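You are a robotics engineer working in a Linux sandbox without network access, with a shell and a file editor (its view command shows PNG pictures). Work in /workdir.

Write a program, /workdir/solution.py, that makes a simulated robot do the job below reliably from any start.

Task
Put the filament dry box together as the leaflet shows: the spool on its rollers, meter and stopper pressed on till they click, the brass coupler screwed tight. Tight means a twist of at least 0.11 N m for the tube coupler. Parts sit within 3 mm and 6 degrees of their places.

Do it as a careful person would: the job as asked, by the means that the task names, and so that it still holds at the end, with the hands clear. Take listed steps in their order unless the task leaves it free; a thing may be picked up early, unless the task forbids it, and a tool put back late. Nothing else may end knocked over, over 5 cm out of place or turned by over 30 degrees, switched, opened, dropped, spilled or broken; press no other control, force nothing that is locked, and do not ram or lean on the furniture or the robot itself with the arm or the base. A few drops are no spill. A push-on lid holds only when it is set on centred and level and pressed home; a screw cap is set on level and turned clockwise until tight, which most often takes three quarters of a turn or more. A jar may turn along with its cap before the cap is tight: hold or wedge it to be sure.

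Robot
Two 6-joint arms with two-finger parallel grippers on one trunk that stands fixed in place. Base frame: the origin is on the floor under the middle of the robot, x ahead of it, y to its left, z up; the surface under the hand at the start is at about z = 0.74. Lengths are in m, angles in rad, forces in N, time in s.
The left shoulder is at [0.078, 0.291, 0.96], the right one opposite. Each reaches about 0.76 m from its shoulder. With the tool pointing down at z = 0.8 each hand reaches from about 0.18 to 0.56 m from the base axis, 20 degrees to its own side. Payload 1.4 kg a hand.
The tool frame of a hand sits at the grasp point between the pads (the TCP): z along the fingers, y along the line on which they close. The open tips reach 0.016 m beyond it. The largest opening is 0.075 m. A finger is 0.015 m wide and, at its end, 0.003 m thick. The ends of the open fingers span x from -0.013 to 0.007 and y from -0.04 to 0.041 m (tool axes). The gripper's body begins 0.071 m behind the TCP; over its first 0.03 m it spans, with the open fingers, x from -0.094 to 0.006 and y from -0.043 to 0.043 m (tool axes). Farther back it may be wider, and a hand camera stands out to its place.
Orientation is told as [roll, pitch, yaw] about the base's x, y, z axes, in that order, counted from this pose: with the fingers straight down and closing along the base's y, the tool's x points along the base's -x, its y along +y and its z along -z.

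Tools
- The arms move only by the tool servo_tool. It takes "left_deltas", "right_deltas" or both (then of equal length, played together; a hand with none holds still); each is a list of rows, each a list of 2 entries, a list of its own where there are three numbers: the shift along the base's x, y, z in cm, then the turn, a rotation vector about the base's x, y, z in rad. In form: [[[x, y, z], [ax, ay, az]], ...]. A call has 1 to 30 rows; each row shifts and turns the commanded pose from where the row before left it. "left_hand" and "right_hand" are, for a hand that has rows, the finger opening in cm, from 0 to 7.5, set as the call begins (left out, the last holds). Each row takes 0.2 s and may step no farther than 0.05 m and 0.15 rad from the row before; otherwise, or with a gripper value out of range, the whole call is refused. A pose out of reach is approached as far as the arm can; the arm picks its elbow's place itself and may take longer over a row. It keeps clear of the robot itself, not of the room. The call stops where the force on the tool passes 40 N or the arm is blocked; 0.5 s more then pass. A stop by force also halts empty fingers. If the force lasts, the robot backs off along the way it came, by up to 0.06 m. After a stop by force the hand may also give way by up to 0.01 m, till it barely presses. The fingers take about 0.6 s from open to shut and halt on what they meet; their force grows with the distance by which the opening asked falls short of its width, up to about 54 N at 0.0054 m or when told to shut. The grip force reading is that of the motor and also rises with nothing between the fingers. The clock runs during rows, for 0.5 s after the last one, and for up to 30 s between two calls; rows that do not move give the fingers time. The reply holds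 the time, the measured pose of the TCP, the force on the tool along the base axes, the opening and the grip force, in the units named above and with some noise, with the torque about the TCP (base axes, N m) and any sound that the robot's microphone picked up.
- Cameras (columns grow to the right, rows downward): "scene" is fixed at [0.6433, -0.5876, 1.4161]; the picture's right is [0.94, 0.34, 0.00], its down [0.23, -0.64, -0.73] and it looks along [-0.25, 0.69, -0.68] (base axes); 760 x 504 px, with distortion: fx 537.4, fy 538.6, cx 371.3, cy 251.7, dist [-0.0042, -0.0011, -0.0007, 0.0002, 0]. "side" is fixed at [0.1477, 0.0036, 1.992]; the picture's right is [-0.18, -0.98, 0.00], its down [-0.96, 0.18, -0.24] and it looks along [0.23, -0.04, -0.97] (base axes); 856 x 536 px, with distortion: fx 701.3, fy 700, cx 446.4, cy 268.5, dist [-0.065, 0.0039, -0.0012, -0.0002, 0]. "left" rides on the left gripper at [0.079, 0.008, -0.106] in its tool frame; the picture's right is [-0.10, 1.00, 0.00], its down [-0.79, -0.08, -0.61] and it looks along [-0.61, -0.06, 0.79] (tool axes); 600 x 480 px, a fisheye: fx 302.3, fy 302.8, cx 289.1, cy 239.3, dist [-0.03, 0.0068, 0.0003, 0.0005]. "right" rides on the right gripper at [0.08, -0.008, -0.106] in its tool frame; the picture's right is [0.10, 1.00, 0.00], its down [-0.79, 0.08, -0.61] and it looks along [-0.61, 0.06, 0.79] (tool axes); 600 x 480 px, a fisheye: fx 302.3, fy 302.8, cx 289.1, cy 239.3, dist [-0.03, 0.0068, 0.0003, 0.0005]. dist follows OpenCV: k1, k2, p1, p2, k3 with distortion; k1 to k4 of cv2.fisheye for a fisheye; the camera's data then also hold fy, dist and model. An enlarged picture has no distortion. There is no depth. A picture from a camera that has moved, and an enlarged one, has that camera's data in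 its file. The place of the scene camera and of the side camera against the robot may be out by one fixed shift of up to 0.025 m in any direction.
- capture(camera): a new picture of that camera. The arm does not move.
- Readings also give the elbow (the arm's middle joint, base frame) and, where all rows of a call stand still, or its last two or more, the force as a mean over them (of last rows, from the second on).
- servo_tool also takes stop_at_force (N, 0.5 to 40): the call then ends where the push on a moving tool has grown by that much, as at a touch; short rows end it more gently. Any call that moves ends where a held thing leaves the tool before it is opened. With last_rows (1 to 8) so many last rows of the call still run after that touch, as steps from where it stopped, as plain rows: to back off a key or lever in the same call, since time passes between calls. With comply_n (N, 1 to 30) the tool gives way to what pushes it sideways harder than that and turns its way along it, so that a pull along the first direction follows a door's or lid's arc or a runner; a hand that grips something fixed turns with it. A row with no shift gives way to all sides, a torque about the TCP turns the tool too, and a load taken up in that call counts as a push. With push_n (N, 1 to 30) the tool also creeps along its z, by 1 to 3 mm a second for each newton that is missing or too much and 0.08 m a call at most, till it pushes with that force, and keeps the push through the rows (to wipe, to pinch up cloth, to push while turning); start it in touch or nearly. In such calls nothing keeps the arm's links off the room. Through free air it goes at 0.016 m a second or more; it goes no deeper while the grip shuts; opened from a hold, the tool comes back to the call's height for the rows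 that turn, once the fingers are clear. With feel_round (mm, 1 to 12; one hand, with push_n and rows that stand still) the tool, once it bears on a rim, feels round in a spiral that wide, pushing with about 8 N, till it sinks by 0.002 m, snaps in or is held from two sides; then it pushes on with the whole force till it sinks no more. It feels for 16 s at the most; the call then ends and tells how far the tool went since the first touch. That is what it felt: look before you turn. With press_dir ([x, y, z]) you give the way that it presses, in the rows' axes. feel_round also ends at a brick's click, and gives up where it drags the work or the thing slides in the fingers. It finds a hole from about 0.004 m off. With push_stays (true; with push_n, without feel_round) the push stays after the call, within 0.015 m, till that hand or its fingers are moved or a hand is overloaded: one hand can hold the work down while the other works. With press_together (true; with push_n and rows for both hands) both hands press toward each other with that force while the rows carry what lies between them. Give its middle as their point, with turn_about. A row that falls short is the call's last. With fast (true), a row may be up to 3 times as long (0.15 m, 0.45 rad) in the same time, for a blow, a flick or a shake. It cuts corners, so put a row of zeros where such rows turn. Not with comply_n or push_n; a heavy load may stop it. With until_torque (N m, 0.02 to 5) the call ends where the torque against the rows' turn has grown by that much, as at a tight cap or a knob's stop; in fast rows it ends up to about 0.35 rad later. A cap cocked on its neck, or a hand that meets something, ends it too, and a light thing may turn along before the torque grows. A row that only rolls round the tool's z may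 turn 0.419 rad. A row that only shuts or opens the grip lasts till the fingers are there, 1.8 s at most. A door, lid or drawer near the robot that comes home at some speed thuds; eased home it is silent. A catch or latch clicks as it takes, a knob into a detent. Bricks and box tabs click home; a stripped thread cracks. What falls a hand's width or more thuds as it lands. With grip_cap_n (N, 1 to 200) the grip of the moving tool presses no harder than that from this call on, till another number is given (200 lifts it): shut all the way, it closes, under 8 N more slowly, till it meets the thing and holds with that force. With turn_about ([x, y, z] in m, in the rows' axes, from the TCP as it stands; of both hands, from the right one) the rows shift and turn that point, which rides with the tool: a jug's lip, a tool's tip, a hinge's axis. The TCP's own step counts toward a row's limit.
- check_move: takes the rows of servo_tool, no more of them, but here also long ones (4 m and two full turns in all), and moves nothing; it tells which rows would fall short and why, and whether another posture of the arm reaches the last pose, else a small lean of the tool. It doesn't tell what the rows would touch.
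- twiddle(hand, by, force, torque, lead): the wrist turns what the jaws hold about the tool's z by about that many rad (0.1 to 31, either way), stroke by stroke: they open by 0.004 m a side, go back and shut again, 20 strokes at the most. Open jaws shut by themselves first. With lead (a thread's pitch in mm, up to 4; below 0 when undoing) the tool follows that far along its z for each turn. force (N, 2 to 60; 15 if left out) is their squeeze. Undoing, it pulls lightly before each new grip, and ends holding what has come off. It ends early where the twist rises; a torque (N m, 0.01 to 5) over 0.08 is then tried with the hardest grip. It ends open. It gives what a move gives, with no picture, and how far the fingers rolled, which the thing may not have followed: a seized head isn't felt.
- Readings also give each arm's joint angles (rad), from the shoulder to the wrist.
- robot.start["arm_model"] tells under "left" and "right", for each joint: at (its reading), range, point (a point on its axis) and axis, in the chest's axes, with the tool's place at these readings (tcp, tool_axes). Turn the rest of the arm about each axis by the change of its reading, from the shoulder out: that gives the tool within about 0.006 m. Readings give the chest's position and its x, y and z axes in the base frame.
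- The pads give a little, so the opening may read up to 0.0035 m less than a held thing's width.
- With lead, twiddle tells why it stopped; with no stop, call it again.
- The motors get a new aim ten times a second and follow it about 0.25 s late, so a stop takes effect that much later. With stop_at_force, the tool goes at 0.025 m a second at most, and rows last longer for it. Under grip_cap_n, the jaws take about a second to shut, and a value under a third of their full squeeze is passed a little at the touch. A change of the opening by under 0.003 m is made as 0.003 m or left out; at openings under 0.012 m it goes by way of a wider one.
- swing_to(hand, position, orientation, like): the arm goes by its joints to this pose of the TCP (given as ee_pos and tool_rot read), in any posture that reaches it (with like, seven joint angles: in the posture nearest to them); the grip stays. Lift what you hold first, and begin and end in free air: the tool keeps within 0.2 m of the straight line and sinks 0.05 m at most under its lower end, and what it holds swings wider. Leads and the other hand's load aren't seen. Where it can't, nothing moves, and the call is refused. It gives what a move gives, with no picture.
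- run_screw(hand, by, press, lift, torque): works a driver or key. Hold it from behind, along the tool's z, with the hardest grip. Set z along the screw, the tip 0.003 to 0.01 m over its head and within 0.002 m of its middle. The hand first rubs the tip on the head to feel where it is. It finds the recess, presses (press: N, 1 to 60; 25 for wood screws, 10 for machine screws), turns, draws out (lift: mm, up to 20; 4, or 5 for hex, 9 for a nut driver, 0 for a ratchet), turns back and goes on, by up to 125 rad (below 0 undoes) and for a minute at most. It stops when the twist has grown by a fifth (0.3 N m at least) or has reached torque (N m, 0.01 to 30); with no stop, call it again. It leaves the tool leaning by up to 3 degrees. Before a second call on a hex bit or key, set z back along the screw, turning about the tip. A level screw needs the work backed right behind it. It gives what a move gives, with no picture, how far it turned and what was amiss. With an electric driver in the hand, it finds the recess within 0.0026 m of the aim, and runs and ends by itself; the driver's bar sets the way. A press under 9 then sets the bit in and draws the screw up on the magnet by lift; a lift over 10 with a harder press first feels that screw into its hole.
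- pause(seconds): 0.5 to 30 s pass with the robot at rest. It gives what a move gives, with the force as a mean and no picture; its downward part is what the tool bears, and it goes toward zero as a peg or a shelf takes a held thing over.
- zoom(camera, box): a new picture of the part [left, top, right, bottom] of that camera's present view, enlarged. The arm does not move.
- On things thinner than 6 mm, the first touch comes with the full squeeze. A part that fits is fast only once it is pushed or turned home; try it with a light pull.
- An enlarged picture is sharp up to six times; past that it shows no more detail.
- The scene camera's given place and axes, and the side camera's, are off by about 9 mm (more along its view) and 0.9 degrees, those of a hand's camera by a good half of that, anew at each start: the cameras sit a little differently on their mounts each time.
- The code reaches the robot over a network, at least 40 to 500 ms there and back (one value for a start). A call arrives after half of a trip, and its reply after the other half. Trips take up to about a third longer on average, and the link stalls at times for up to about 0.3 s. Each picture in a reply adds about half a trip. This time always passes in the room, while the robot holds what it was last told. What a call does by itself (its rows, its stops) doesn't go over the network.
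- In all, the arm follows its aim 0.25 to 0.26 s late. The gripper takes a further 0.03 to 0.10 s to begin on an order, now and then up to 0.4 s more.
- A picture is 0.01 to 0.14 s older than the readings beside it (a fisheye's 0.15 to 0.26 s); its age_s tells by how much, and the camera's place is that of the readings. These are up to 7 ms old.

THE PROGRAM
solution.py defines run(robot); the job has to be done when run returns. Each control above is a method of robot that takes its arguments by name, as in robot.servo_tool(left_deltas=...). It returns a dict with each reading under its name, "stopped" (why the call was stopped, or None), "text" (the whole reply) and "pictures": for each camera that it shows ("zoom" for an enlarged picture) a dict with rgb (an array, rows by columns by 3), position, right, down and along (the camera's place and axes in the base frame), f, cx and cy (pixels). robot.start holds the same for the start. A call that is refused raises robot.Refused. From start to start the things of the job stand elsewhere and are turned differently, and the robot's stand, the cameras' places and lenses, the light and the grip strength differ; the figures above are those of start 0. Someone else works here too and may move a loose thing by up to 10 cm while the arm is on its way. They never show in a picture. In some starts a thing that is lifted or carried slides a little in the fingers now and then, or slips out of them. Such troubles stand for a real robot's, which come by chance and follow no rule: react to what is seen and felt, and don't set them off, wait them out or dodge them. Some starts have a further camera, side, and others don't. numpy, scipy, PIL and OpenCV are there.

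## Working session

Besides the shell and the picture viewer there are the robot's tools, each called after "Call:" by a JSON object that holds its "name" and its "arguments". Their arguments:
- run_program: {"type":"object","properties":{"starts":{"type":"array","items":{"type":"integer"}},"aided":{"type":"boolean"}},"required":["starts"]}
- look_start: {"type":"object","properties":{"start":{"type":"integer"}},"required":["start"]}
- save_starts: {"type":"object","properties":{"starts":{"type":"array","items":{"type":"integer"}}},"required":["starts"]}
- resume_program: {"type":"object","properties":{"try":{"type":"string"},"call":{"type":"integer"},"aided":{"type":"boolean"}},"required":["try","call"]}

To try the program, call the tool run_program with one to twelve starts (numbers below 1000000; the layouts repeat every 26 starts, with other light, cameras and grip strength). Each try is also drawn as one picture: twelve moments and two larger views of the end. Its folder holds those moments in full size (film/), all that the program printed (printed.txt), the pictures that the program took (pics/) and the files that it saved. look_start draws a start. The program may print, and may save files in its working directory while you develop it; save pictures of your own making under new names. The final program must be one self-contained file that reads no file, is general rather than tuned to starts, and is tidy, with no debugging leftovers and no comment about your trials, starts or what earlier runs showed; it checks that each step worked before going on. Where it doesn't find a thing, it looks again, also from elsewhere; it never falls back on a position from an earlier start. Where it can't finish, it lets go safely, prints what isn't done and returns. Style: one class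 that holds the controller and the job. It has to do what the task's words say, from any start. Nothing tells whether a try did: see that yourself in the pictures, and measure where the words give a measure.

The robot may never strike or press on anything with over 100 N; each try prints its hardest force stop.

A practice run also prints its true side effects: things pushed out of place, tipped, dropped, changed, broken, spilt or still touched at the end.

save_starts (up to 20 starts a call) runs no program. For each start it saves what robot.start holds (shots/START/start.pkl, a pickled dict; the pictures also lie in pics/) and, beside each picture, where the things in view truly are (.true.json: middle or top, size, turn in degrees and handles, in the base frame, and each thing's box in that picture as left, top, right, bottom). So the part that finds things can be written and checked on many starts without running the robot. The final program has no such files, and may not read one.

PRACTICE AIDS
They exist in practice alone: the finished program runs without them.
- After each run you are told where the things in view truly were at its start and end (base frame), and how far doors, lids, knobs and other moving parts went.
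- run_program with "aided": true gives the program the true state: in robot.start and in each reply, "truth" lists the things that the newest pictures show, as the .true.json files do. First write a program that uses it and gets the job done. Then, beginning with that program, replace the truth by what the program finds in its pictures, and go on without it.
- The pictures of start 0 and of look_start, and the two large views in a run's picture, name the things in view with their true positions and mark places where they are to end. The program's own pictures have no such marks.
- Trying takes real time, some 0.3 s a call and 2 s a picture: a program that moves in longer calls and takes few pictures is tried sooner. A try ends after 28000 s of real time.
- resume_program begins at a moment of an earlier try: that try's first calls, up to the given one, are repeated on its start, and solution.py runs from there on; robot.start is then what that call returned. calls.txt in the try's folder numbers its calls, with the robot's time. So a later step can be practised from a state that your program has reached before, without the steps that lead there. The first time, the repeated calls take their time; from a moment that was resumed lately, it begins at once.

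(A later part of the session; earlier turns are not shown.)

```bash
cd /workdir && cp -r src bak/src_032
cat src/a_geometry.py src/g_control.py
```

```text
"""Assemble the filament dry box as its leaflet shows, with two arms and their hand cameras."""
import contextlib
import functools
import itertools
from types import SimpleNamespace as Record

import cv2
import numpy as np
from scipy.spatial import ConvexHull
from scipy.spatial.transform import Rotation

MM = 1e-3
DEG = np.pi / 180
X, Y, Z = np.eye(3)
TABLE, BOARD = 0.74, 0.746      # heights of the table and of the board that the kit lies on


# ---------------------------------------------------------------- poses

def turn(vector):
    """Rotation matrix of a rotation vector."""
    return cv2.Rodrigues(np.asarray(vector, float))[0]


def turn_of(matrix):
    """Rotation vector of a rotation matrix or pose, or of a stack of them."""
    return Rotation.from_matrix(matrix[..., :3, :3]).as_rotvec()


def pose(rotation=np.eye(3), position=(0, 0, 0)):
    result = np.eye(4)
    result[:3, :3], result[:3, 3] = rotation, position
    return result


def shift(vector):
    return pose(position=vector)


def spin(vector):
    return pose(turn(vector))


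def inverse(frame):
    return pose(frame[:3, :3].T, -frame[:3, :3].T @ frame[:3, 3])


def carry(frame, points):
    return np.asarray(points) @ frame[:3, :3].T + frame[:3, 3]


def carry_each(frames, points):
    """Points carried by each frame of a stack."""
    return points @ np.swapaxes(frames[..., :3, :3], -1, -2) + frames[..., None, :3, 3]


def spins(axis, angles):
    """A stack of frames turned about one axis."""
    cross = np.zeros((4, 4))
    cross[:3, :3] = np.cross(np.eye(3), axis)
    angles = np.asarray(angles, float)[..., None, None]
    return np.eye(4) + np.sin(angles) * cross + (1 - np.cos(angles)) * (cross @ cross)


def unit(vector):
    return vector / np.maximum(np.linalg.norm(vector, axis=-1, keepdims=True), 1e-12)


def length(vector):
    return np.linalg.norm(vector, axis=-1)


def nudged(frame, step):
    """The frame shifted by step[:3] and turned about its own origin by step[3:], in outer axes."""
    return pose(turn(step[3:]) @ frame[:3, :3], frame[:3, 3] + step[:3])


def between(start, end):
    """The step that takes one frame to another, as nudged() reads it."""
    return np.r_[end[:3, 3] - start[:3, 3], turn_of(end[:3, :3] @ start[:3, :3].T)]


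def swing(start, end):
    """The shortest rotation that takes one direction to another."""
    axis = np.cross(start, end)
    return turn(unit(axis) * np.arctan2(length(axis), start @ end))


def ring(count):
    """Points on the unit circle, each far from those just before it."""
    angles = np.arange(count) * 2.4
    return np.c_[np.cos(angles), np.sin(angles)]


def heading(frame, axis=0):
    return np.arctan2(frame[1, axis], frame[0, axis])


def standing(position, yaw=0.0):
    return pose(turn(Z * yaw), position)


def footprint(frame):
    """The upright frame on the floor under a frame."""
    return standing(frame[:3, 3] * [1, 1, 0], heading(frame))


# ---------------------------------------------------------------- cameras

def lens_pose(picture):
    left, _, right = np.linalg.svd(np.c_[picture["right"], picture["down"], picture["along"]])
    return pose(left @ right, picture["position"])


def project(lens, points):
    """Pixels of points given in the camera's axes."""
    x, y, z = np.moveaxis(np.asarray(points, float), -1, 0)
    k = lens.get("dist")
    if lens.get("model") == "fisheye":
        radius = np.maximum(np.hypot(x, y), 1e-12)
        angle = np.arctan2(radius, z)
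        scale = angle * np.polyval([*k[::-1], 1], angle ** 2) / radius
    else:
        z = np.maximum(z, 1e-4)
        scale = 1 / z
        if k is not None:
            scale = scale * np.polyval([k[4], k[1], k[0], 1], np.minimum((x * x + y * y) / z ** 2, 2))
    return np.stack([lens["f"] * x * scale + lens["cx"], lens.get("fy", lens["f"]) * y * scale + lens["cy"]], -1)


def sight_lines(lens, pixels):
    """Unit directions, in the camera's axes, of pixels."""
    pixels = np.asarray(pixels, float)
    flat = (pixels - [lens["cx"], lens["cy"]]) / [lens["f"], lens.get("fy", lens["f"])]
    seen = length(flat)[..., None]
    true, k = seen, lens.get("dist")
    if lens.get("model") == "fisheye":
        for _ in range(5):
            true = seen / np.polyval([*k[::-1], 1], true ** 2)
        return np.concatenate([unit(flat) * np.sin(true), np.cos(true)], -1)
    if k is not None:
        for _ in range(5):
            true = seen / np.polyval([k[4], k[1], k[0], 1], true ** 2)
    return unit(np.concatenate([unit(flat) * true, np.ones_like(true)], -1))



# ---------------------------------------------------------------- the robot and its job

OPEN = 0.075
STRIDE = np.array([0.07, 0.07, 0.08, 0.1, 0.1, 0.13])      # joint travel in one row
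PADDING = 0.015                                            # clearance kept on the way
STANDOFF = 0.045                                           # from here the fingers come straight in on a part
LIFT = 0.03                                                # a part is raised this far before it is carried off
SPARE = 0.02                                               # the fingers open this much wider than a part
STROKE = 22                                                # steps of ten degrees in a full stroke of the wrist
ATTEMPTS = 10                                              # for each part
DETOUR = 2.0                                               # cost of putting a part down on its way
LIKELY = 0.55                                              # least score of a thing that is searched for
SURE, CLEAR, PLAIN = 0.22, 0.45, 0.6                       # shares of edges found: the least that counts, good, very good
GLIMPSE = 0.1                                              # a view with less of a thing's edges can't tell that it is gone
OFF_LEVEL = 0.005                                          # how far a level thing may seem to lean
HOVER = 0.003                                              # a part is last lined up this far over the rim of its seat
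HANDY = list(itertools.product([0.36], (-0.15, 0, 0.15)))                      # near these places parts are put aside
ALL_OVER = list(itertools.product((0.28, 0.42), np.arange(-0.4, 0.3, 0.1)))    # and near these if that is of no use


class Trouble(Exception):
    """A step that can't be done as things stand."""


class Bump(Trouble):
    """A touch where none was expected."""


class NoWay(Trouble):
    """A place that an arm can't get to."""


def new_thing(name, frame):
    """carrier: the thing in whose seat it sits; fast: whether it is snapped or screwed home; turned: how far, so far."""
    return Record(name=name, kind=KINDS[name.split()[0]], pose=frame, carrier=None, fast=False, turned=0.0)


def is_home(thing):
    return thing.carrier is not None and (thing.fast or thing.kind.name not in FASTENED)


def is_level(thing):
    return thing.name == "base" or thing.name == "hood" and thing.carrier is not None and thing.pose[2, 2] > np.cos(3 * DEG)


def unseat(thing):
    thing.carrier, thing.fast, thing.turned = None, False, 0.0


def top_of(thing):
    return carry(thing.pose, Z * thing.kind.shape.high[2])


def cheapest(plans):
    return min(plans, key=lambda plan: plan.cost, default=Record(cost=np.inf))


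def rides_on(thing, carrier):
    return thing.carrier is not None and (thing.carrier is carrier or rides_on(thing.carrier, carrier))


class DryBoxJob:
    def __init__(self, robot):
        self.robot = robot
        self.random = np.random.default_rng(0)
        self.heard = ""
        self.arms = [self.new_arm(name, side) for name, side in (("left", 1), ("right", -1))]
        self.things, self.lost, self.board = {}, [], None
        self.unseen = UNSEEN
        self.sightings, self.views = [], []
        self.read(robot.start)

    # ------------------------------------------------------------ moving

    def new_arm(self, name, side):
        start = self.robot.start
        points, picture = start["arm_model"][name]["point"], start["pictures"][name]
        foot = shift(np.add(start["chest position"], [*points[0][:2], points[1][2]]))
        tool = self.reported_tool(start, name)
        mount = inverse(tool) @ lens_pose(picture)
        return Record(name=name, side=side, foot=foot, errors=np.zeros(len(ERROR_SPREAD)), held=None,
                      command=solve_joints(inverse(foot) @ tool), play=FRICTION_LAG.copy(),
                      sense=np.zeros(6), load=0.0, engaged=False, adrift=False, mishaps=[],
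                      lens={key: picture[key] for key in ("f", "fy", "cx", "cy", "dist", "model")},
                      size=np.array(picture["rgb"].shape[1::-1]), reported_mount=mount, mount=mount, tones=[])

    @staticmethod
    def reported_tool(reply, name):
        rotation = Rotation.from_euler("xyz", reply[name + "_tool_rot"]).as_matrix() @ np.diag([-1, 1, -1])
        return pose(rotation, reply[name + "_ee_pos"])

    def read(self, reply):
        self.reply = reply
        self.heard += reply.get("text", "")
        for arm in self.arms:
            arm.reading = solve_joints(inverse(arm.foot) @ self.reported_tool(reply, arm.name))
            arm.joints = arm.reading - BACKLASH * np.tanh((arm.command - arm.reading) / 0.003)
            if arm.held is not None:
                arm.held.pose = true_tool(arm) @ arm.grasp
            arm.opening = reply[arm.name + "_opening"]
            arm.force = np.array(reply.get(arm.name + "_mean force", reply[arm.name + "_ft_force"]))
            arm.torque = np.array(reply[arm.name + "_wrist_torque"])

    def send(self, arm, commands, **options):
        """Play joint commands as rows of the servo."""
        rows, last = [], link_frames(arm.command)[-1]
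        for command, tool in zip(commands, link_frames(np.array(commands))[-1]):
            step, last = between(last, tool), tool
            parts = int(max(length(step[:3]) / 0.048, length(step[3:]) / 0.145)) + 1
            rows += [(command, [list(step[:3] * 100 / parts), list(step[3:] / parts)])] * parts
        for k in range(0, len(rows), 30):
            try:
                reply = self.robot.servo_tool(**{arm.name + "_deltas": [row for _, row in rows[k:k + 30]]}, **options)
            except self.robot.Refused as refusal:
                raise NoWay(f"a move of the {arm.name} arm was refused ({refusal})") from refusal
            arm.command = rows[k:k + 30][-1][0]
            self.read(reply)
            stopped = reply["stopped"] or ("out of reach" if "out of reach" in reply["text"] else "")
            if stopped:
                for each in self.arms:
                    each.adrift = True
                self.regain(arm)
            if arm.held is not None and arm.opening < arm.width - 4 * MM:
                thing, arm.held, arm.load = arm.held, None, 0.0
                raise self.missing(thing, "slipped out of the fingers")
            if stopped:
                arm.engaged = True
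                raise Bump(f"the {arm.name} arm was stopped ({stopped})")

    def missing(self, thing, how="is not where it was"):
        """Note that a thing has to be looked for; returns the trouble to raise."""
        self.lost.append(thing)
        return Trouble(f"the {thing.name} {how}")

    def regain(self, arm):
        """After a stop the servo's aim is unknown: set it anew to where the arm stands."""
        arm.command, arm.sense, arm.adrift = arm.reading, np.zeros(6), False
        with contextlib.suppress(self.robot.Refused):
            self.read(self.robot.swing_to(hand=arm.name, position=self.reply[arm.name + "_ee_pos"],
                                          orientation=self.reply[arm.name + "_tool_rot"],
                                          like=self.reply[arm.name + "_joint angles"]))

    @staticmethod
    def give(arm, joints, point, force):
        """How far the joints' aim has to lead them for the tool to exert a force at a point of its frame."""
        return tool_slopes(arm, joints, carry(true_tool(arm, joints), point))[:3].T @ force / STIFFNESS

    def slack(self, arm, joints):
        """The lead of the joints' aim at which they bear the load and their friction is idle."""
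        if arm.held is None:
            return np.zeros(6)
        return self.give(arm, joints, carry(arm.grasp, arm.held.kind.shape.centre), Z * arm.load)

    def drive(self, arm, path, fine=False, free=True, **options):
        """Take the links along a path of joint angles, leading each joint by its friction lag.

        On a fine move a joint that keeps its direction keeps its lag. In free air the lag that is left at the end
        refines what is known of the friction.
        """
        path = np.array(path)
        moving = np.abs(path - arm.joints).max(0) > (1e-4 if fine else 0.002)
        commands, before, lag, earlier = [arm.command], arm.joints, arm.command - arm.joints, arm.sense
        for joints in path:
            arm.sense = np.where(moving & (np.abs(joints - before) > 1e-5), np.sign(joints - before), arm.sense)
            lead = np.where(fine & (arm.sense == earlier), lag, self.slack(arm, joints) + friction_lag(arm, joints))
            commands.append(np.where(moving, joints + lead, commands[-1]))
            before = joints
        self.send(arm, commands[1:] + commands[-1:] * 2, **options)
        astray = between(true_tool(arm), true_tool(arm, before))
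        if free and (length(astray[:3]) > 0.019 or length(astray[3:]) > 0.09):
            self.regain(arm)
            arm.engaged = True
            raise Bump(f"the {arm.name} hand met something")
        if free and not fine:
            arm.play = arm.play + 0.2 * np.clip(before - arm.joints, -0.01, 0.01) * moving * arm.sense

    def glide(self, arm, goal, pace=0.012, **options):
        """Take the tool to a pose along a straight line, by so many metres a row."""
        start = true_tool(arm)
        step = between(start, goal)
        count = int(max(length(step[:3]), length(step[3:]) * 0.2) / pace) + 1
        path = joints_for(arm, np.array([nudged(start, step * k / count) for k in range(count + 1)]))
        if joint_room(path[1:]).min() < np.clip(joint_room(path[0]), -0.02, 0.005):
            raise NoWay(f"the {arm.name} arm doesn't reach there")
        self.drive(arm, path[1:] - path[0] + arm.joints, **options)

    def settle(self, arm, goal, point=PAD, within=(0.7 * MM, 2 * MM, 0.03), tries=6, fall=Z):
        """Bring a point of the tool to its place at a goal, within a level, a vertical and an angular tolerance.

        The level error is what would be left at the goal's height, going there along fall. Every joint that moves
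        adds scatter, the more if it turns back, so only those move that are worth it. Returns whether any did.
        """
        weigh = np.eye(6)
        weigh[:2, 2] = -fall[:2] / fall[2]
        weigh /= np.repeat(within, [2, 1, 3])[:, None]
        for done in range(tries):
            tool = true_tool(arm)
            error = weigh @ np.r_[carry(goal, point) - carry(tool, point), between(tool, goal)[3:]]
            slopes = weigh @ tool_slopes(arm, arm.joints, carry(tool, point))
            options = []
            for chosen in itertools.product((0, 1), repeat=6):
                used = slopes * chosen
                step = np.linalg.solve(used.T @ used + np.eye(6) * 400, used.T @ error)
                scatter = np.where(step * arm.sense > 0, 0.0012, 0.0028) * length(used.T)
                options.append((length(np.r_[error - used @ step, scatter]), step))
            step = min(options, key=lambda option: option[0])[1]
            if length(error) < 1 or not step.any():
                return done > 0
            self.drive(arm, [arm.joints + step], fine=True)
        return True

    def relax(self, arm):
        """Take the strain out of an arm that touches something."""
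        arm.sense = np.zeros(6)
        self.send(arm, [arm.joints + self.slack(arm, arm.joints)] * 2)

    def grip(self, arm, opening, **options):
        self.send(arm, [arm.command], **{arm.name + "_hand": min(opening, OPEN) * 100}, **options)

    def obstacles(self, *excepted):
        solids = FURNITURE + self.unseen + (placed(self.board.kind.solids, self.board.pose) if self.board else [])
        sought = self.lost[:1] if self.unseen else []
        for thing in self.things.values():
            if all(thing is not other for other in [*excepted, *sought, *(arm.held for arm in self.arms)]):
                solids = solids + placed(thing.kind.solids, thing.pose)
        return solids

    def balls_of(self, arm, opening=None):
        """The hand and what it holds, as balls in the tool frame."""
        balls = hand_balls(arm.opening if opening is None else opening)
        if arm.held is None:
            return balls
        load = arm.held.kind.balls
        return np.r_[balls, np.c_[carry(arm.grasp, load[:, :3]), load[:, 3]]]

    def route(self, arm, goal, balls):
        """Joint waypoints of a short clear way to a goal; a part is carried low."""
        def clear(origins, targets):
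            path = origins[:, None] + (targets - origins)[:, None] * np.linspace(0, 1, 15)[1:, None]
            gone = [np.abs(path - end).max(-1) for end in (start, goal)]
            needed = np.minimum(padding, np.minimum(ends[0] + 0.06 * gone[0], ends[1] + 0.06 * gone[1]) - MM)
            return (arm_clearance(arm, path.reshape(-1, 6), balls, solids).reshape(needed.shape) >= needed).all(1)

        def passable(way):
            marks = np.concatenate([way[:1]] + [strides(a, b, 0.5) for a, b in zip(way, way[1:])])
            return clear(marks[:-1], marks[1:]).all()

        def cost(way):
            height = 0 if arm.held is None else true_tool(arm, np.array(way))[:, 2, 3].max()
            return (np.abs(np.diff(way, axis=0)) / STRIDE).max(1).sum() + len(way) + 100 * height

        if joint_room(goal) < 0:
            raise NoWay(f"the {arm.name} arm doesn't reach there")
        solids, start = self.obstacles(), arm.joints
        ends = arm_clearance(arm, np.array([start, goal]), balls, solids)
        for padding in (PADDING, PADDING, 0.7 * PADDING, 0.7 * PADDING):
            if passable([start, goal]):
                return [goal]
            first, last = (self.raised_from(arm, end, balls, solids, clear) for end in (start, goal))
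            ways = sorted([[start, a, goal] for a in (*first, *last)] + [[start, a, b, goal] for a in first for b in last], key=cost)
            for way in ways[:40] + ways[40::len(ways) // 120 + 1]:
                if passable(way):
                    return way[1:]
        raise NoWay(f"no clear way for the {arm.name} arm")

    def raised_from(self, arm, end, balls, solids, clear):
        """Postures above a posture that can be reached from it in one clear move."""
        tool = true_tool(arm, end)
        heights = self.random.uniform(0.01, max(0.05, 1.12 - tool[2, 3]), 300)
        steps = self.random.normal(size=(300, 6)) * heights[:, None] * [0.35, 0.35, 0, 1, 1, 1] + heights[:, None] * np.r_[Z, 0, 0, 0]
        joints = joints_for(arm, np.array([nudged(tool, step) for step in steps]))
        joints = joints[joint_room(joints) > 0.06][:80]
        joints = joints[arm_clearance(arm, joints, balls, solids) > PADDING][:30]
        return joints[clear(np.tile(end, (len(joints), 1)), joints)] if len(joints) else joints

    def travel(self, arm, goal, opening=None):
        """Go to a posture by a clear way, easing in and out of each leg."""
        if arm.adrift:
            self.regain(arm)
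        way = [arm.joints] + self.route(arm, goal, self.balls_of(arm, max(arm.opening, opening or 0)))
        path = []
        for start, end in zip(way, way[1:]):
            count = int(1.3 * (np.abs(end - start) / STRIDE).max()) + 2
            shares = np.arange(1, count + 1) / count
            path += list(start + (end - start) * (shares - 0.6 * np.sin(2 * np.pi * shares) / (2 * np.pi))[:, None])
        self.drive(arm, path, **({} if opening is None else {arm.name + "_hand": opening * 100}))

    def park(self, arm):
        tool = standing([0.25, 0.5 * arm.side, 0.985], arm.side * 45 * DEG) @ spin(Y * np.pi)
        goal = joints_for(arm, tool)
        if np.abs(goal - arm.joints).max() > 0.15:
            self.travel(arm, goal)

    def nearest_first(self, frame):
        return sorted(self.arms, key=lambda arm: -arm.side * frame[1, 3])

    def choose(self, arm):
        """Make room for one arm to work."""
        self.park(self.arms[arm is self.arms[0]])

    # ------------------------------------------------------------ looking

    def picture(self, arm, box=None):
        """A view from a hand's camera, whole or enlarged."""
        reply = self.robot.capture(camera=arm.name) if box is None else self.robot.zoom(camera=arm.name, box=box)
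        picture = reply["pictures"][arm.name if box is None else "zoom"]
        tone = wood_tone(picture["rgb"]) if box is None or not arm.tones else None
        if tone is not None and self.board is None:
            arm.tones.append(tone)
        lens = arm.lens if box is None else {key: picture[key] for key in ("f", "cx", "cy")}
        return self.posed(Record(rgb=picture["rgb"], lens=lens, arm=arm, joints=arm.joints, opening=arm.opening))

    @staticmethod
    def posed(view):
        """The view with its camera's pose and colour balance as they are known by now."""
        tool = true_tool(view.arm, view.joints)
        view.pose, view.cache = tool @ view.arm.mount, {}
        view.blockers = [(fingers_shape(round(view.opening, 3)), tool), (PALM, tool), (STAND, np.eye(4))]
        view.tone = np.median(view.arm.tones or [np.full(3, 5.1)], 0).astype(np.float32)
        return view

    def look_at(self, arm, point, radius):
        """An enlarged view of the ball around a point."""
        local = carry(inverse(true_tool(arm) @ arm.mount), point)
        half = np.clip(arm.lens["f"] * np.arcsin(min(1, radius / length(local))), 50, 200)
        middle = np.clip(project(arm.lens, local), half, arm.size - half)
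        return self.picture(arm, [int(value) for value in np.r_[middle - half, middle + half]])

    def sight_fingers(self, arm, views):
        """Find how the camera really sits on the hand from pictures of the open fingers; returns how well they show it."""
        for view in views:
            view.pose, view.blockers = arm.reported_mount, [(PALM, np.eye(4))]
        starts = block((-6, 0, 6), (-6, 0, 6), (-12, 0, 12)) * MM @ arm.reported_mount[:3, :3].T
        found = max((fit(fingers_shape(OPEN), shift(start), views, [0.006] * 6, (8, 5, 3, 2, 1, 0.7), 300, np.eye(4))
                     for start in starts), key=lambda each: each.support)
        found = fit(fingers_shape(OPEN), found.pose, views, [0.006] * 6, (2, 1, 0.7), prior=np.eye(4))
        arm.mount = inverse(found.pose) @ arm.reported_mount
        return found.support
```

Call:
{"name": "run_program", "arguments": {"starts": [62,68,26,28,29,32,38,49], "aided": true}}

```text
start 62: the program ran to its end; ended at 1536 s after 728 calls; force stops 0; side effects: none; picture: runs/032_start62/film.png
truly, at the start (base frame, m): roller base middle [0.487, -0.064, 0.76], turned 120.0 degrees; spool roller middle [0.427, -0.358, 0.754], turned -10.0 degrees; desiccant cartridge middle [0.242, 0.054, 0.772], turned -127.0 degrees; spool roller middle [0.415, -0.236, 0.756], turned -151.0 degrees; desiccant cartridge middle [0.292, -0.149, 0.775], turned -25.0 degrees; sample spool middle [0.49, -0.25, 0.809], turned -90.0 degrees; clear hood middle [0.435, 0.155, 0.829], turned 0.0 degrees; humidity meter middle [0.27, -0.334, 0.754], turned -155.0 degrees; outlet stopper middle [0.245, 0.175, 0.748], turned 94.0 degrees; tube coupler middle [0.458, 0.079, 0.755], turned -166.0 degrees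; blue t-shirt middle [0.438, -0.549, 0.777], its own corners (two of the hem, then the upper outer ends) [[0.414, -0.578, 0.745], [0.425, -0.519, 0.745], [0.408, -0.46, 0.745], [0.484, -0.595, 0.745]], the middle of its top edge [0.452, -0.522, 0.804], 19% lying open; shirt basket middle [0.43, -0.54, 0.77], turned -90.0 degrees; folded blue t-shirt middle [0.405, 0.395, 0.771], turned -89.0 degrees; roller rest middle [0.334, -0.245, 0.752], turned -90.0 degrees; folded blue t-shirt middle [0.415, 0.399, 0.75], turned -91.0 degrees; dry box kit board middle [0.41, -0.05, 0.743], turned -90.0 degrees
truly, at the end (base frame, m): roller base middle [0.494, -0.063, 0.76], turned 118.0 degrees; spool roller middle [0.512, -0.095, 0.768], turned 118.0 degrees; desiccant cartridge middle [0.458, 0.006, 0.783], turned 118.0 degrees; spool roller middle [0.478, -0.03, 0.768], turned 118.0 degrees; desiccant cartridge middle [0.532, -0.131, 0.783], turned -62.0 degrees; sample spool middle [0.493, -0.063, 0.825], turned -62.0 degrees; clear hood middle [0.494, -0.063, 0.837], turned -62.0 degrees; humidity meter middle [0.466, -0.008, 0.905], turned -63.0 degrees; outlet stopper middle [0.496, -0.114, 0.905], turned -35.0 degrees; tube coupler middle [0.544, -0.122, 0.906], turned -58.0 degrees; blue t-shirt middle [0.438, -0.549, 0.777], its own corners (two of the hem, then the upper outer ends) [[0.414, -0.578, 0.745], [0.425, -0.519, 0.745], [0.408, -0.46, 0.745], [0.484, -0.595, 0.745]], the middle of its top edge [0.452, -0.522, 0.804], 19% lying open; shirt basket middle [0.43, -0.54, 0.77], turned -90.0 degrees; folded blue t-shirt middle [0.405, 0.395, 0.771], turned -89.0 degrees; folded blue t-shirt middle [0.415, 0.399, 0.75], turned -91.0 degrees; roller rest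 middle [0.335, -0.245, 0.752], turned -90.0 degrees; spool cradle middle [0.491, -0.25, 0.753], turned -90.0 degrees

start 68: the program ran to its end; ended at 1789 s after 607 calls; force stops 0; side effects: dry spool on the floor; picture: runs/032_start68/film.png
truly, at the start (base frame, m): roller base middle [0.475, -0.106, 0.76], turned -89.0 degrees; spool roller middle [0.372, -0.274, 0.759], turned -89.0 degrees; desiccant cartridge middle [0.344, -0.153, 0.775], turned 2.0 degrees; spool roller middle [0.369, -0.411, 0.754], turned 160.0 degrees; desiccant cartridge middle [0.323, -0.009, 0.775], turned 170.0 degrees; sample spool middle [0.561, -0.437, 0.795], turned 13.0 degrees; clear hood middle [0.466, 0.099, 0.829], turned 1.0 degrees; humidity meter middle [0.57, -0.157, 0.754], turned 127.0 degrees; outlet stopper middle [0.606, -0.048, 0.748], turned 92.0 degrees; tube coupler middle [0.297, -0.126, 0.755], turned -143.0 degrees; dry box kit board middle [0.445, -0.106, 0.743], turned -89.0 degrees; roller rest middle [0.373, -0.303, 0.752], turned -89.0 degrees; spool cradle middle [0.529, -0.305, 0.753], turned -89.0 degrees; folded blue t-shirt middle [0.455, 0.345, 0.771], turned -89.0 degrees; folded blue t-shirt middle [0.465, 0.35, 0.75], turned -91.0 degrees
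truly, at the end (base frame, m): roller base middle [0.475, -0.106, 0.76], turned -89.0 degrees; spool roller middle [0.476, -0.069, 0.768], turned -89.0 degrees; desiccant cartridge middle [0.475, -0.027, 0.783], turned -89.0 degrees; spool roller middle [0.475, -0.142, 0.768], turned 91.0 degrees; desiccant cartridge middle [0.478, -0.184, 0.783], turned 90.0 degrees; sample spool middle [0.395, 0.523, 0.06], turned -98.0 degrees; clear hood middle [0.466, 0.099, 0.829], turned 1.0 degrees; humidity meter middle [0.31, -0.077, 0.754], turned 179.0 degrees; outlet stopper middle [0.302, -0.212, 0.755], turned 179.0 degrees; tube coupler middle [0.298, -0.126, 0.755], turned -143.0 degrees; roller rest middle [0.373, -0.303, 0.752], turned -89.0 degrees; folded blue t-shirt middle [0.455, 0.345, 0.771], turned -89.0 degrees; blue t-shirt middle [0.488, -0.602, 0.776], its own corners (two of the hem, then the upper outer ends) [[0.464, -0.63, 0.745], [0.475, -0.572, 0.745], [0.46, -0.512, 0.745], [0.534, -0.648, 0.745]], the middle of its top edge [0.502, -0.576, 0.804], 19% lying open; shirt basket middle [0.481, -0.592, 0.77], turned -91.0 degrees; folded blue t-shirt middle [0.465, 0.35, 0.75], turned -91.0 degrees; spool cradle middle [0.529, -0.305, 0.753], turned -89.0 degrees

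start 26: the program ran to its end; ended at 1409 s after 712 calls; force stops 0; side effects: none; picture: runs/032_start26/film.png
truly, at the start (base frame, m): roller base middle [0.49, -0.05, 0.76], turned -90.0 degrees; spool roller middle [0.379, -0.318, 0.756], turned -105.0 degrees; desiccant cartridge middle [0.601, -0.12, 0.775], turned -166.0 degrees; spool roller middle [0.384, -0.276, 0.759], turned -90.0 degrees; desiccant cartridge middle [0.413, 0.071, 0.775], turned -9.0 degrees; sample spool middle [0.54, -0.25, 0.809], turned -90.0 degrees; clear hood middle [0.485, 0.155, 0.829], turned 0.0 degrees; humidity meter middle [0.296, -0.262, 0.752], turned -25.0 degrees; outlet stopper middle [0.583, -0.058, 0.754], turned 7.0 degrees; tube coupler middle [0.363, -0.029, 0.755], turned -176.0 degrees; roller rest middle [0.384, -0.245, 0.752], turned -90.0 degrees; dry box kit board middle [0.46, -0.05, 0.743], turned -90.0 degrees; folded blue t-shirt middle [0.455, 0.395, 0.771], turned -89.0 degrees; folded blue t-shirt middle [0.465, 0.399, 0.75], turned -91.0 degrees; spool cradle middle [0.54, -0.25, 0.753], turned -90.0 degrees
truly, at the end (base frame, m): roller base middle [0.498, -0.053, 0.76], turned -92.0 degrees; spool roller middle [0.496, -0.09, 0.768], turned -92.0 degrees; desiccant cartridge middle [0.502, 0.025, 0.783], turned -93.0 degrees; spool roller middle [0.499, -0.017, 0.768], turned -92.0 degrees; desiccant cartridge middle [0.496, -0.131, 0.783], turned -93.0 degrees; sample spool middle [0.498, -0.054, 0.825], turned 88.0 degrees; clear hood middle [0.499, -0.054, 0.837], turned -92.0 degrees; humidity meter middle [0.501, 0.008, 0.905], turned -92.0 degrees; outlet stopper middle [0.475, -0.099, 0.905], turned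 -145.0 degrees; tube coupler middle [0.512, -0.131, 0.906], turned 146.0 degrees; blue t-shirt middle [0.488, -0.549, 0.777], its own corners (two of the hem, then the upper outer ends) [[0.464, -0.578, 0.745], [0.475, -0.519, 0.745], [0.458, -0.46, 0.745], [0.534, -0.595, 0.745]], the middle of its top edge [0.502, -0.522, 0.804], 19% lying open; folded blue t-shirt middle [0.455, 0.395, 0.771], turned -89.0 degrees; shirt basket middle [0.48, -0.54, 0.77], turned -90.0 degrees; folded blue t-shirt middle [0.465, 0.399, 0.75], turned -91.0 degrees; roller rest middle [0.385, -0.245, 0.752], turned -91.0 degrees; spool cradle middle [0.54, -0.251, 0.753], turned -90.0 degrees

start 28: the program ran to its end; ended at 1210 s after 710 calls; force stops 0; side effects: none; picture: runs/032_start28/film.png
truly, at the start (base frame, m): roller base middle [0.49, 0.0, 0.76], turned -90.0 degrees; spool roller middle [0.434, -0.288, 0.754], turned -63.0 degrees; desiccant cartridge middle [0.605, -0.006, 0.775], turned 165.0 degrees; spool roller middle [0.385, -0.176, 0.759], turned -172.0 degrees; desiccant cartridge middle [0.293, -0.129, 0.773], turned -120.0 degrees; sample spool middle [0.54, -0.2, 0.809], turned -90.0 degrees; clear hood middle [0.376, 0.259, 0.828], turned 4.0 degrees; humidity meter middle [0.327, 0.027, 0.754], turned 113.0 degrees; outlet stopper middle [0.54, 0.278, 0.754], turned 123.0 degrees; tube coupler middle [0.32, 0.088, 0.755], turned 81.0 degrees; roller rest middle [0.384, -0.195, 0.752], turned -90.0 degrees; dry box kit board middle [0.46, 0.0, 0.743], turned -90.0 degrees; spool cradle middle [0.54, -0.2, 0.753], turned -90.0 degrees; folded blue t-shirt middle [0.455, 0.445, 0.771], turned -89.0 degrees; folded blue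 t-shirt middle [0.465, 0.449, 0.75], turned -91.0 degrees
truly, at the end (base frame, m): roller base middle [0.49, -0.001, 0.76], turned -92.0 degrees; spool roller middle [0.489, -0.038, 0.768], turned -92.0 degrees; desiccant cartridge middle [0.487, -0.079, 0.783], turned 88.0 degrees; spool roller middle [0.491, 0.035, 0.768], turned -92.0 degrees; desiccant cartridge middle [0.493, 0.077, 0.783], turned -92.0 degrees; sample spool middle [0.489, -0.001, 0.825], turned 88.0 degrees; clear hood middle [0.49, -0.001, 0.837], turned 87.0 degrees; humidity meter middle [0.487, -0.063, 0.905], turned 87.0 degrees; outlet stopper middle [0.514, 0.044, 0.905], turned 32.0 degrees; tube coupler middle [0.477, 0.076, 0.906], turned 76.0 degrees; folded blue t-shirt middle [0.455, 0.445, 0.771], turned -89.0 degrees; blue t-shirt middle [0.488, -0.499, 0.777], its own corners (two of the hem, then the upper outer ends) [[0.464, -0.528, 0.745], [0.475, -0.469, 0.745], [0.458, -0.41, 0.745], [0.534, -0.545, 0.745]], the middle of its top edge [0.502, -0.472, 0.804], 19% lying open; folded blue t-shirt middle [0.465, 0.449, 0.75], turned -91.0 degrees; shirt basket middle [0.48, -0.49, 0.77], turned -90.0 degrees; roller rest middle [0.386, -0.194, 0.752], turned -90.0 degrees

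start 29: the program ran to its end; ended at 633 s after 300 calls; force stops 0; side effects: none; picture: runs/032_start29/film.png
truly, at the start (base frame, m): roller base middle [0.506, 0.067, 0.76], turned 177.0 degrees; spool roller middle [0.375, -0.303, 0.753], turned -50.0 degrees; desiccant cartridge middle [0.431, -0.1, 0.775], turned 130.0 degrees; spool roller middle [0.352, -0.219, 0.758], turned 92.0 degrees; desiccant cartridge middle [0.363, 0.095, 0.775], turned -130.0 degrees; sample spool middle [0.441, -0.322, 0.791], turned 136.0 degrees; clear hood middle [0.474, 0.208, 0.829], turned -1.0 degrees; humidity meter middle [0.552, -0.052, 0.754], turned -154.0 degrees; outlet stopper middle [0.309, 0.048, 0.754], turned -5.0 degrees; tube coupler middle [0.397, 0.3, 0.752], turned 12.0 degrees; blue t-shirt middle [0.487, -0.501, 0.777], its own corners (two of the hem, then the upper outer ends) [[0.464, -0.53, 0.745], [0.474, -0.471, 0.745], [0.458, -0.412, 0.745], [0.534, -0.546, 0.745]], the middle of its top edge [0.501, -0.475, 0.804], 19% lying open; shirt basket middle [0.48, -0.492, 0.77], turned -90.0 degrees; folded blue t-shirt middle [0.455, 0.445, 0.771], turned -89.0 degrees; folded blue t-shirt middle [0.465, 0.45, 0.75], turned -91.0 degrees; roller rest middle [0.369, -0.191, 0.752], turned -91.0 degrees; dry box kit board middle [0.447, 0.003, 0.743], turned -91.0 degrees
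truly, at the end (base frame, m): roller base middle [0.51, 0.066, 0.76], turned 177.0 degrees; spool roller middle [0.546, 0.064, 0.768], turned 177.0 degrees; desiccant cartridge middle [0.432, 0.07, 0.783], turned 176.0 degrees; spool roller middle [0.473, 0.068, 0.768], turned 177.0 degrees; desiccant cartridge middle [0.588, 0.061, 0.783], turned 177.0 degrees; sample spool middle [0.51, 0.067, 0.825], turned 177.0 degrees; clear hood middle [0.474, 0.208, 0.829], turned -1.0 degrees; humidity meter middle [0.552, -0.052, 0.754], turned -154.0 degrees; outlet stopper middle [0.309, 0.048, 0.754], turned -5.0 degrees; tube coupler middle [0.397, 0.3, 0.752], turned 13.0 degrees; folded blue t-shirt middle [0.455, 0.445, 0.771], turned -89.0 degrees; folded blue t-shirt middle [0.465, 0.45, 0.75], turned -91.0 degrees; blue t-shirt middle [0.487, -0.502, 0.777], its own corners (two of the hem, then the upper outer ends) [[0.464, -0.53, 0.745], [0.474, -0.471, 0.745], [0.458, -0.412, 0.745], [0.534, -0.547, 0.745]], the middle of its top edge [0.501, -0.475, 0.804], 19% lying open; shirt basket middle [0.48, -0.493, 0.77], turned -90.0 degrees; roller rest middle [0.368, -0.192, 0.752], turned -90.0 degrees

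start 32: the program ran to its end; ended at 1752 s after 774 calls; force stops 0; side effects: none; picture: runs/032_start32/film.png
truly, at the start (base frame, m): roller base middle [0.456, -0.152, 0.76], turned -90.0 degrees; spool roller middle [0.344, -0.408, 0.758], turned 137.0 degrees; desiccant cartridge middle [0.296, -0.207, 0.775], turned 45.0 degrees; spool roller middle [0.417, -0.322, 0.756], turned -177.0 degrees; desiccant cartridge middle [0.332, -0.092, 0.775], turned -51.0 degrees; sample spool middle [0.4, -0.476, 0.792], turned 140.0 degrees; clear hood middle [0.422, 0.07, 0.829], turned 137.0 degrees; humidity meter middle [0.54, -0.088, 0.754], turned 79.0 degrees; outlet stopper middle [0.29, 0.089, 0.754], turned -50.0 degrees; tube coupler middle [0.278, 0.024, 0.755], turned -177.0 degrees; roller rest middle [0.349, -0.347, 0.752], turned -90.0 degrees; dry box kit board middle [0.426, -0.152, 0.743], turned -90.0 degrees; folded blue t-shirt middle [0.405, 0.295, 0.771], turned -89.0 degrees; spool cradle middle [0.505, -0.352, 0.753], turned -90.0 degrees; folded blue t-shirt middle [0.415, 0.3, 0.75], turned -91.0 degrees
truly, at the end (base frame, m): roller base middle [0.457, -0.154, 0.76], turned -91.0 degrees; spool roller middle [0.458, -0.118, 0.768], turned -91.0 degrees; desiccant cartridge middle [0.457, -0.232, 0.783], turned 89.0 degrees; spool roller middle [0.456, -0.191, 0.768], turned -91.0 degrees; desiccant cartridge middle [0.459, -0.076, 0.783], turned 89.0 degrees; sample spool middle [0.458, -0.154, 0.825], turned 89.0 degrees; clear hood middle [0.457, -0.155, 0.837], turned 89.0 degrees; humidity meter middle [0.456, -0.217, 0.905], turned 88.0 degrees; outlet stopper middle [0.48, -0.109, 0.905],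 turned 83.0 degrees; tube coupler middle [0.443, -0.079, 0.906], turned -38.0 degrees; roller rest middle [0.365, -0.358, 0.752], turned -93.0 degrees; blue t-shirt middle [0.438, -0.653, 0.776], its own corners (two of the hem, then the upper outer ends) [[0.415, -0.682, 0.745], [0.425, -0.623, 0.745], [0.408, -0.564, 0.745], [0.484, -0.698, 0.745]], the middle of its top edge [0.452, -0.626, 0.804], 19% lying open; shirt basket middle [0.43, -0.644, 0.77], turned -90.0 degrees; folded blue t-shirt middle [0.405, 0.295, 0.771], turned -89.0 degrees; folded blue t-shirt middle [0.415, 0.3, 0.75], turned -91.0 degrees; spool cradle middle [0.506, -0.353, 0.753], turned -90.0 degrees

start 38: the program ran to its end; ended at 528 s after 114 calls; force stops 0; side effects: none; picture: runs/032_start38/film.png
truly, at the start (base frame, m): roller base middle [0.384, -0.154, 0.76], turned -63.0 degrees; spool roller middle [0.33, -0.308, 0.759], turned -91.0 degrees; desiccant cartridge middle [0.55, -0.089, 0.775], turned 145.0 degrees; spool roller middle [0.385, -0.434, 0.753], turned -19.0 degrees; desiccant cartridge middle [0.27, -0.424, 0.775], turned -129.0 degrees; sample spool middle [0.486, -0.345, 0.809], turned -91.0 degrees; clear hood middle [0.438, 0.061, 0.829], turned -1.0 degrees; humidity meter middle [0.252, -0.218, 0.753], turned 82.0 degrees; outlet stopper middle [0.547, -0.201, 0.754], turned -154.0 degrees; tube coupler middle [0.295, -0.011, 0.755], turned 180.0 degrees; roller rest middle [0.33, -0.337, 0.752], turned -91.0 degrees; dry box kit board middle [0.409, -0.144, 0.743], turned -91.0 degrees; spool cradle middle [0.486, -0.345, 0.753], turned -91.0 degrees; folded blue t-shirt middle [0.405, 0.295, 0.771], turned -89.0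 degrees; folded blue t-shirt middle [0.415, 0.3, 0.75], turned -91.0 degrees
truly, at the end (base frame, m): roller base middle [0.384, -0.154, 0.76], turned -63.0 degrees; spool roller middle [0.33, -0.308, 0.759], turned -91.0 degrees; desiccant cartridge middle [0.55, -0.089, 0.775], turned 145.0 degrees; spool roller middle [0.423, -0.506, 0.751], turned 99.0 degrees; desiccant cartridge middle [0.27, -0.424, 0.775], turned -129.0 degrees; sample spool middle [0.486, -0.345, 0.809], turned -91.0 degrees; clear hood middle [0.438, 0.061, 0.829], turned -1.0 degrees; humidity meter middle [0.252, -0.218, 0.753], turned 82.0 degrees; outlet stopper middle [0.547, -0.201, 0.754], turned -154.0 degrees; tube coupler middle [0.295, -0.011, 0.755], turned 180.0 degrees; roller rest middle [0.33, -0.337, 0.752], turned -91.0 degrees; blue t-shirt middle [0.438, -0.649, 0.777], its own corners (two of the hem, then the upper outer ends) [[0.414, -0.678, 0.745], [0.425, -0.619, 0.745], [0.408, -0.56, 0.745], [0.484, -0.695, 0.745]], the middle of its top edge [0.452, -0.622, 0.804], 19% lying open; shirt basket middle [0.43, -0.64, 0.77], turned -90.0 degrees; folded blue t-shirt middle [0.405, 0.295, 0.771], turned -89.0 degrees; folded blue t-shirt middle [0.415, 0.3, 0.75], turned -91.0 degrees; spool cradle middle [0.486, -0.345, 0.753], turned -91.0 degrees

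start 49: the program ran to its end; ended at 1498 s after 735 calls; force stops 0; side effects: none; picture: runs/032_start49/film.png
truly, at the start (base frame, m): roller base middle [0.39, -0.061, 0.76], turned -91.0 degrees; spool roller middle [0.417, -0.367, 0.75], turned -80.0 degrees; desiccant cartridge middle [0.489, -0.076, 0.775], turned -81.0 degrees; spool roller middle [0.288, -0.326, 0.756], turned 70.0 degrees; desiccant cartridge middle [0.226, 0.114, 0.775], turned -66.0 degrees; sample spool middle [0.437, -0.262, 0.809], turned -91.0 degrees; clear hood middle [0.411, 0.138, 0.829], turned -162.0 degrees; humidity meter middle [0.226, 0.005, 0.754], turned 9.0 degrees; outlet stopper middle [0.195, -0.201, 0.748], turned -89.0 degrees; tube coupler middle [0.237, 0.197, 0.755], turned 130.0 degrees; dry box kit board middle [0.36, -0.06, 0.743], turned -91.0 degrees; roller rest middle [0.281, -0.254, 0.752], turned -91.0 degrees; spool cradle middle [0.437, -0.262, 0.753], turned -91.0 degrees; dry box leaflet middle [0.644, -0.132, 0.873], turned -90.0 degrees; folded blue t-shirt middle [0.355, 0.395, 0.771], turned -89.0 degrees; folded blue t-shirt middle [0.365, 0.4, 0.75], turned -91.0 degrees
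truly, at the end (base frame, m): roller base middle [0.39, -0.061, 0.76], turned -92.0 degrees; spool roller middle [0.39, -0.097, 0.768], turned -92.0 degrees; desiccant cartridge middle [0.388, -0.138, 0.783], turned -92.0 degrees; spool roller middle [0.39, -0.024, 0.768], turned 88.0 degrees; desiccant cartridge middle [0.392, 0.017, 0.783], turned -92.0 degrees; sample spool middle [0.389, -0.061, 0.825], turned -92.0 degrees; clear hood middle [0.39, -0.061, 0.837], turned -92.0 degrees; humidity meter middle [0.392, 0.001, 0.905], turned -92.0 degrees; outlet stopper middle [0.366, -0.106, 0.905], turned -75.0 degrees; tube coupler middle [0.403, -0.138, 0.906], turned -95.0 degrees; blue t-shirt middle [0.388, -0.549, 0.777], its own corners (two of the hem, then the upper outer ends) [[0.364, -0.578, 0.745], [0.375, -0.519, 0.745], [0.358, -0.46, 0.745], [0.434, -0.595, 0.745]], the middle of its top edge [0.402, -0.522, 0.804], 19% lying open; shirt basket middle [0.38, -0.54, 0.77], turned -90.0 degrees; folded blue t-shirt middle [0.355, 0.395, 0.771], turned -89.0 degrees; folded blue t-shirt middle [0.365, 0.4, 0.75], turned -91.0 degrees; roller rest middle [0.281, -0.254, 0.752], turned -91.0 degrees; spool cradle middle [0.437, -0.262, 0.753], turned -91.0 degrees
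```

```bash
cd /workdir && cat dev/sum.sh && W=3500 dev/sum.sh 032 68 29 38
```

```text
#!/bin/bash
# summary of a run: dev/sum.sh 029 [starts]
r=$1; shift; for d in ${@:-$(ls -d runs/${r}_start* | sed 's/.*start//')}; do echo "== $d"; grep -E "TAKE|PRESS|Trying|FIND|INSPECT|Giving|Not done|MOVED|Traceback|Error|put together" runs/${r}_start$d/log.txt | sed -E 's/^\[([0-9]+) [0-9]+s\] +/\1 /; s/ cost ([0-9.]+)( width [0-9]+)? tilt / \1\//; s/TAKE //; s/ to (base|hood)//; s/ left/ L/; s/ right/ R/; s/Trying again: /!! /; s/ from \[\[.*//; s/INSPECT .*,.*/INSP*/; s/cartridge /car/; s/roller /rol/' | cut -c1-90 | uniq -c | sed -E 's/^ +1 //; s/^ +([0-9]+) /\1x /' | paste -sd'|' | cut -c1-${W:-1500}; done
== 68
41 stopper R 4.81/30 to board|63 meter R 0.70/21 to board|88 rol1 R 0.12/16|122 rol2 R 0.25/8|159 car1 R 0.53/29|194 car2 R 0.25/20|224 INSP*|230 spool R 5.13/19 to board|!! the spool can't be set down from this grasp.|251 MOVED spool to [395. 523.  60.]|!! the spool is not where it was.|252 FIND spool [272.7  24.9 799.2]|!! the spool was not found.|299 FIND spool [272.7  24.9 799.2]|!! the spool was not found.|340 FIND spool [272.7  24.9 799.2]|!! the spool was not found.|384 FIND spool [272.7  24.9 799.2]|!! the spool was not found.|429 FIND spool [272.7  24.9 799.2]|!! the spool was not found.|473 FIND spool [272.7  24.9 799.2]|!! the spool was not found.|517 FIND spool [272.7  24.9 799.2]|!! the spool was not found.|560 FIND spool [272.7  24.9 799.2]|!! the spool was not found.|Giving up: the spool could not be fitted.|Not done: spool, hood, stopper, meter, coupler.
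== 29
37 rol1 R 0.86/21|81 spool R 4.03/7 to board|93 MOVED rolto [ 399. -340.  751.]|104 rol2 R 1.16/23|!! the rol2 is not where it was.|106 FIND rol2 [ 375.3 -301.   753.9]|114 rol2 R 1.52/24|128 MOVED rolto [ 396. -333.  750.]|156 car1 R 0.43/20|190 car2 L 0.81/30|233 INSP*|239 spool L 0.07/4|292 INSP*|Giving up: the L hand met something.|Not done: hood, stopper, meter, coupler.
== 38
39 rol1 R 0.22/7|40 MOVED rolto [ 423. -506.  751.]|!! the rol1 is not where it was.|41 FIND rol1 [ 381.8 -439.8  754.8]|!! the rol1 can't be grasped as it seems to lie.|49 FIND rol1 [ 417.4 -510.9  753.8]|!! the rol1 can't be grasped as it seems to lie.|57 FIND rol1 [ 418.7 -511.2  751.9]|!! the rol1 can't be grasped as it seems to lie.|65 FIND rol1 [ 418.9 -511.6  750.9]|!! the rol1 can't be grasped as it seems to lie.|73 FIND rol1 [ 419.1 -511.7  750.9]|!! the rol1 can't be grasped as it seems to lie.|81 FIND rol1 [ 418.6 -510.3  755.1]|!! the rol1 can't be grasped as it seems to lie.|89 FIND rol1 [ 418.2 -511.3  752.3]|!! the rol1 can't be grasped as it seems to lie.|97 FIND rol1 [ 418.4 -511.2  751.6]|!! the rol1 can't be grasped as it seems to lie.|105 FIND rol1 [ 419.  -511.9  751.2]|!! the rol1 can't be grasped as it seems to lie.|Giving up: the rol1 could not be fitted.|Not done: rol1, roller 2, car1, cartridge 2, spool, hood, stopper, meter, coupler.
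```

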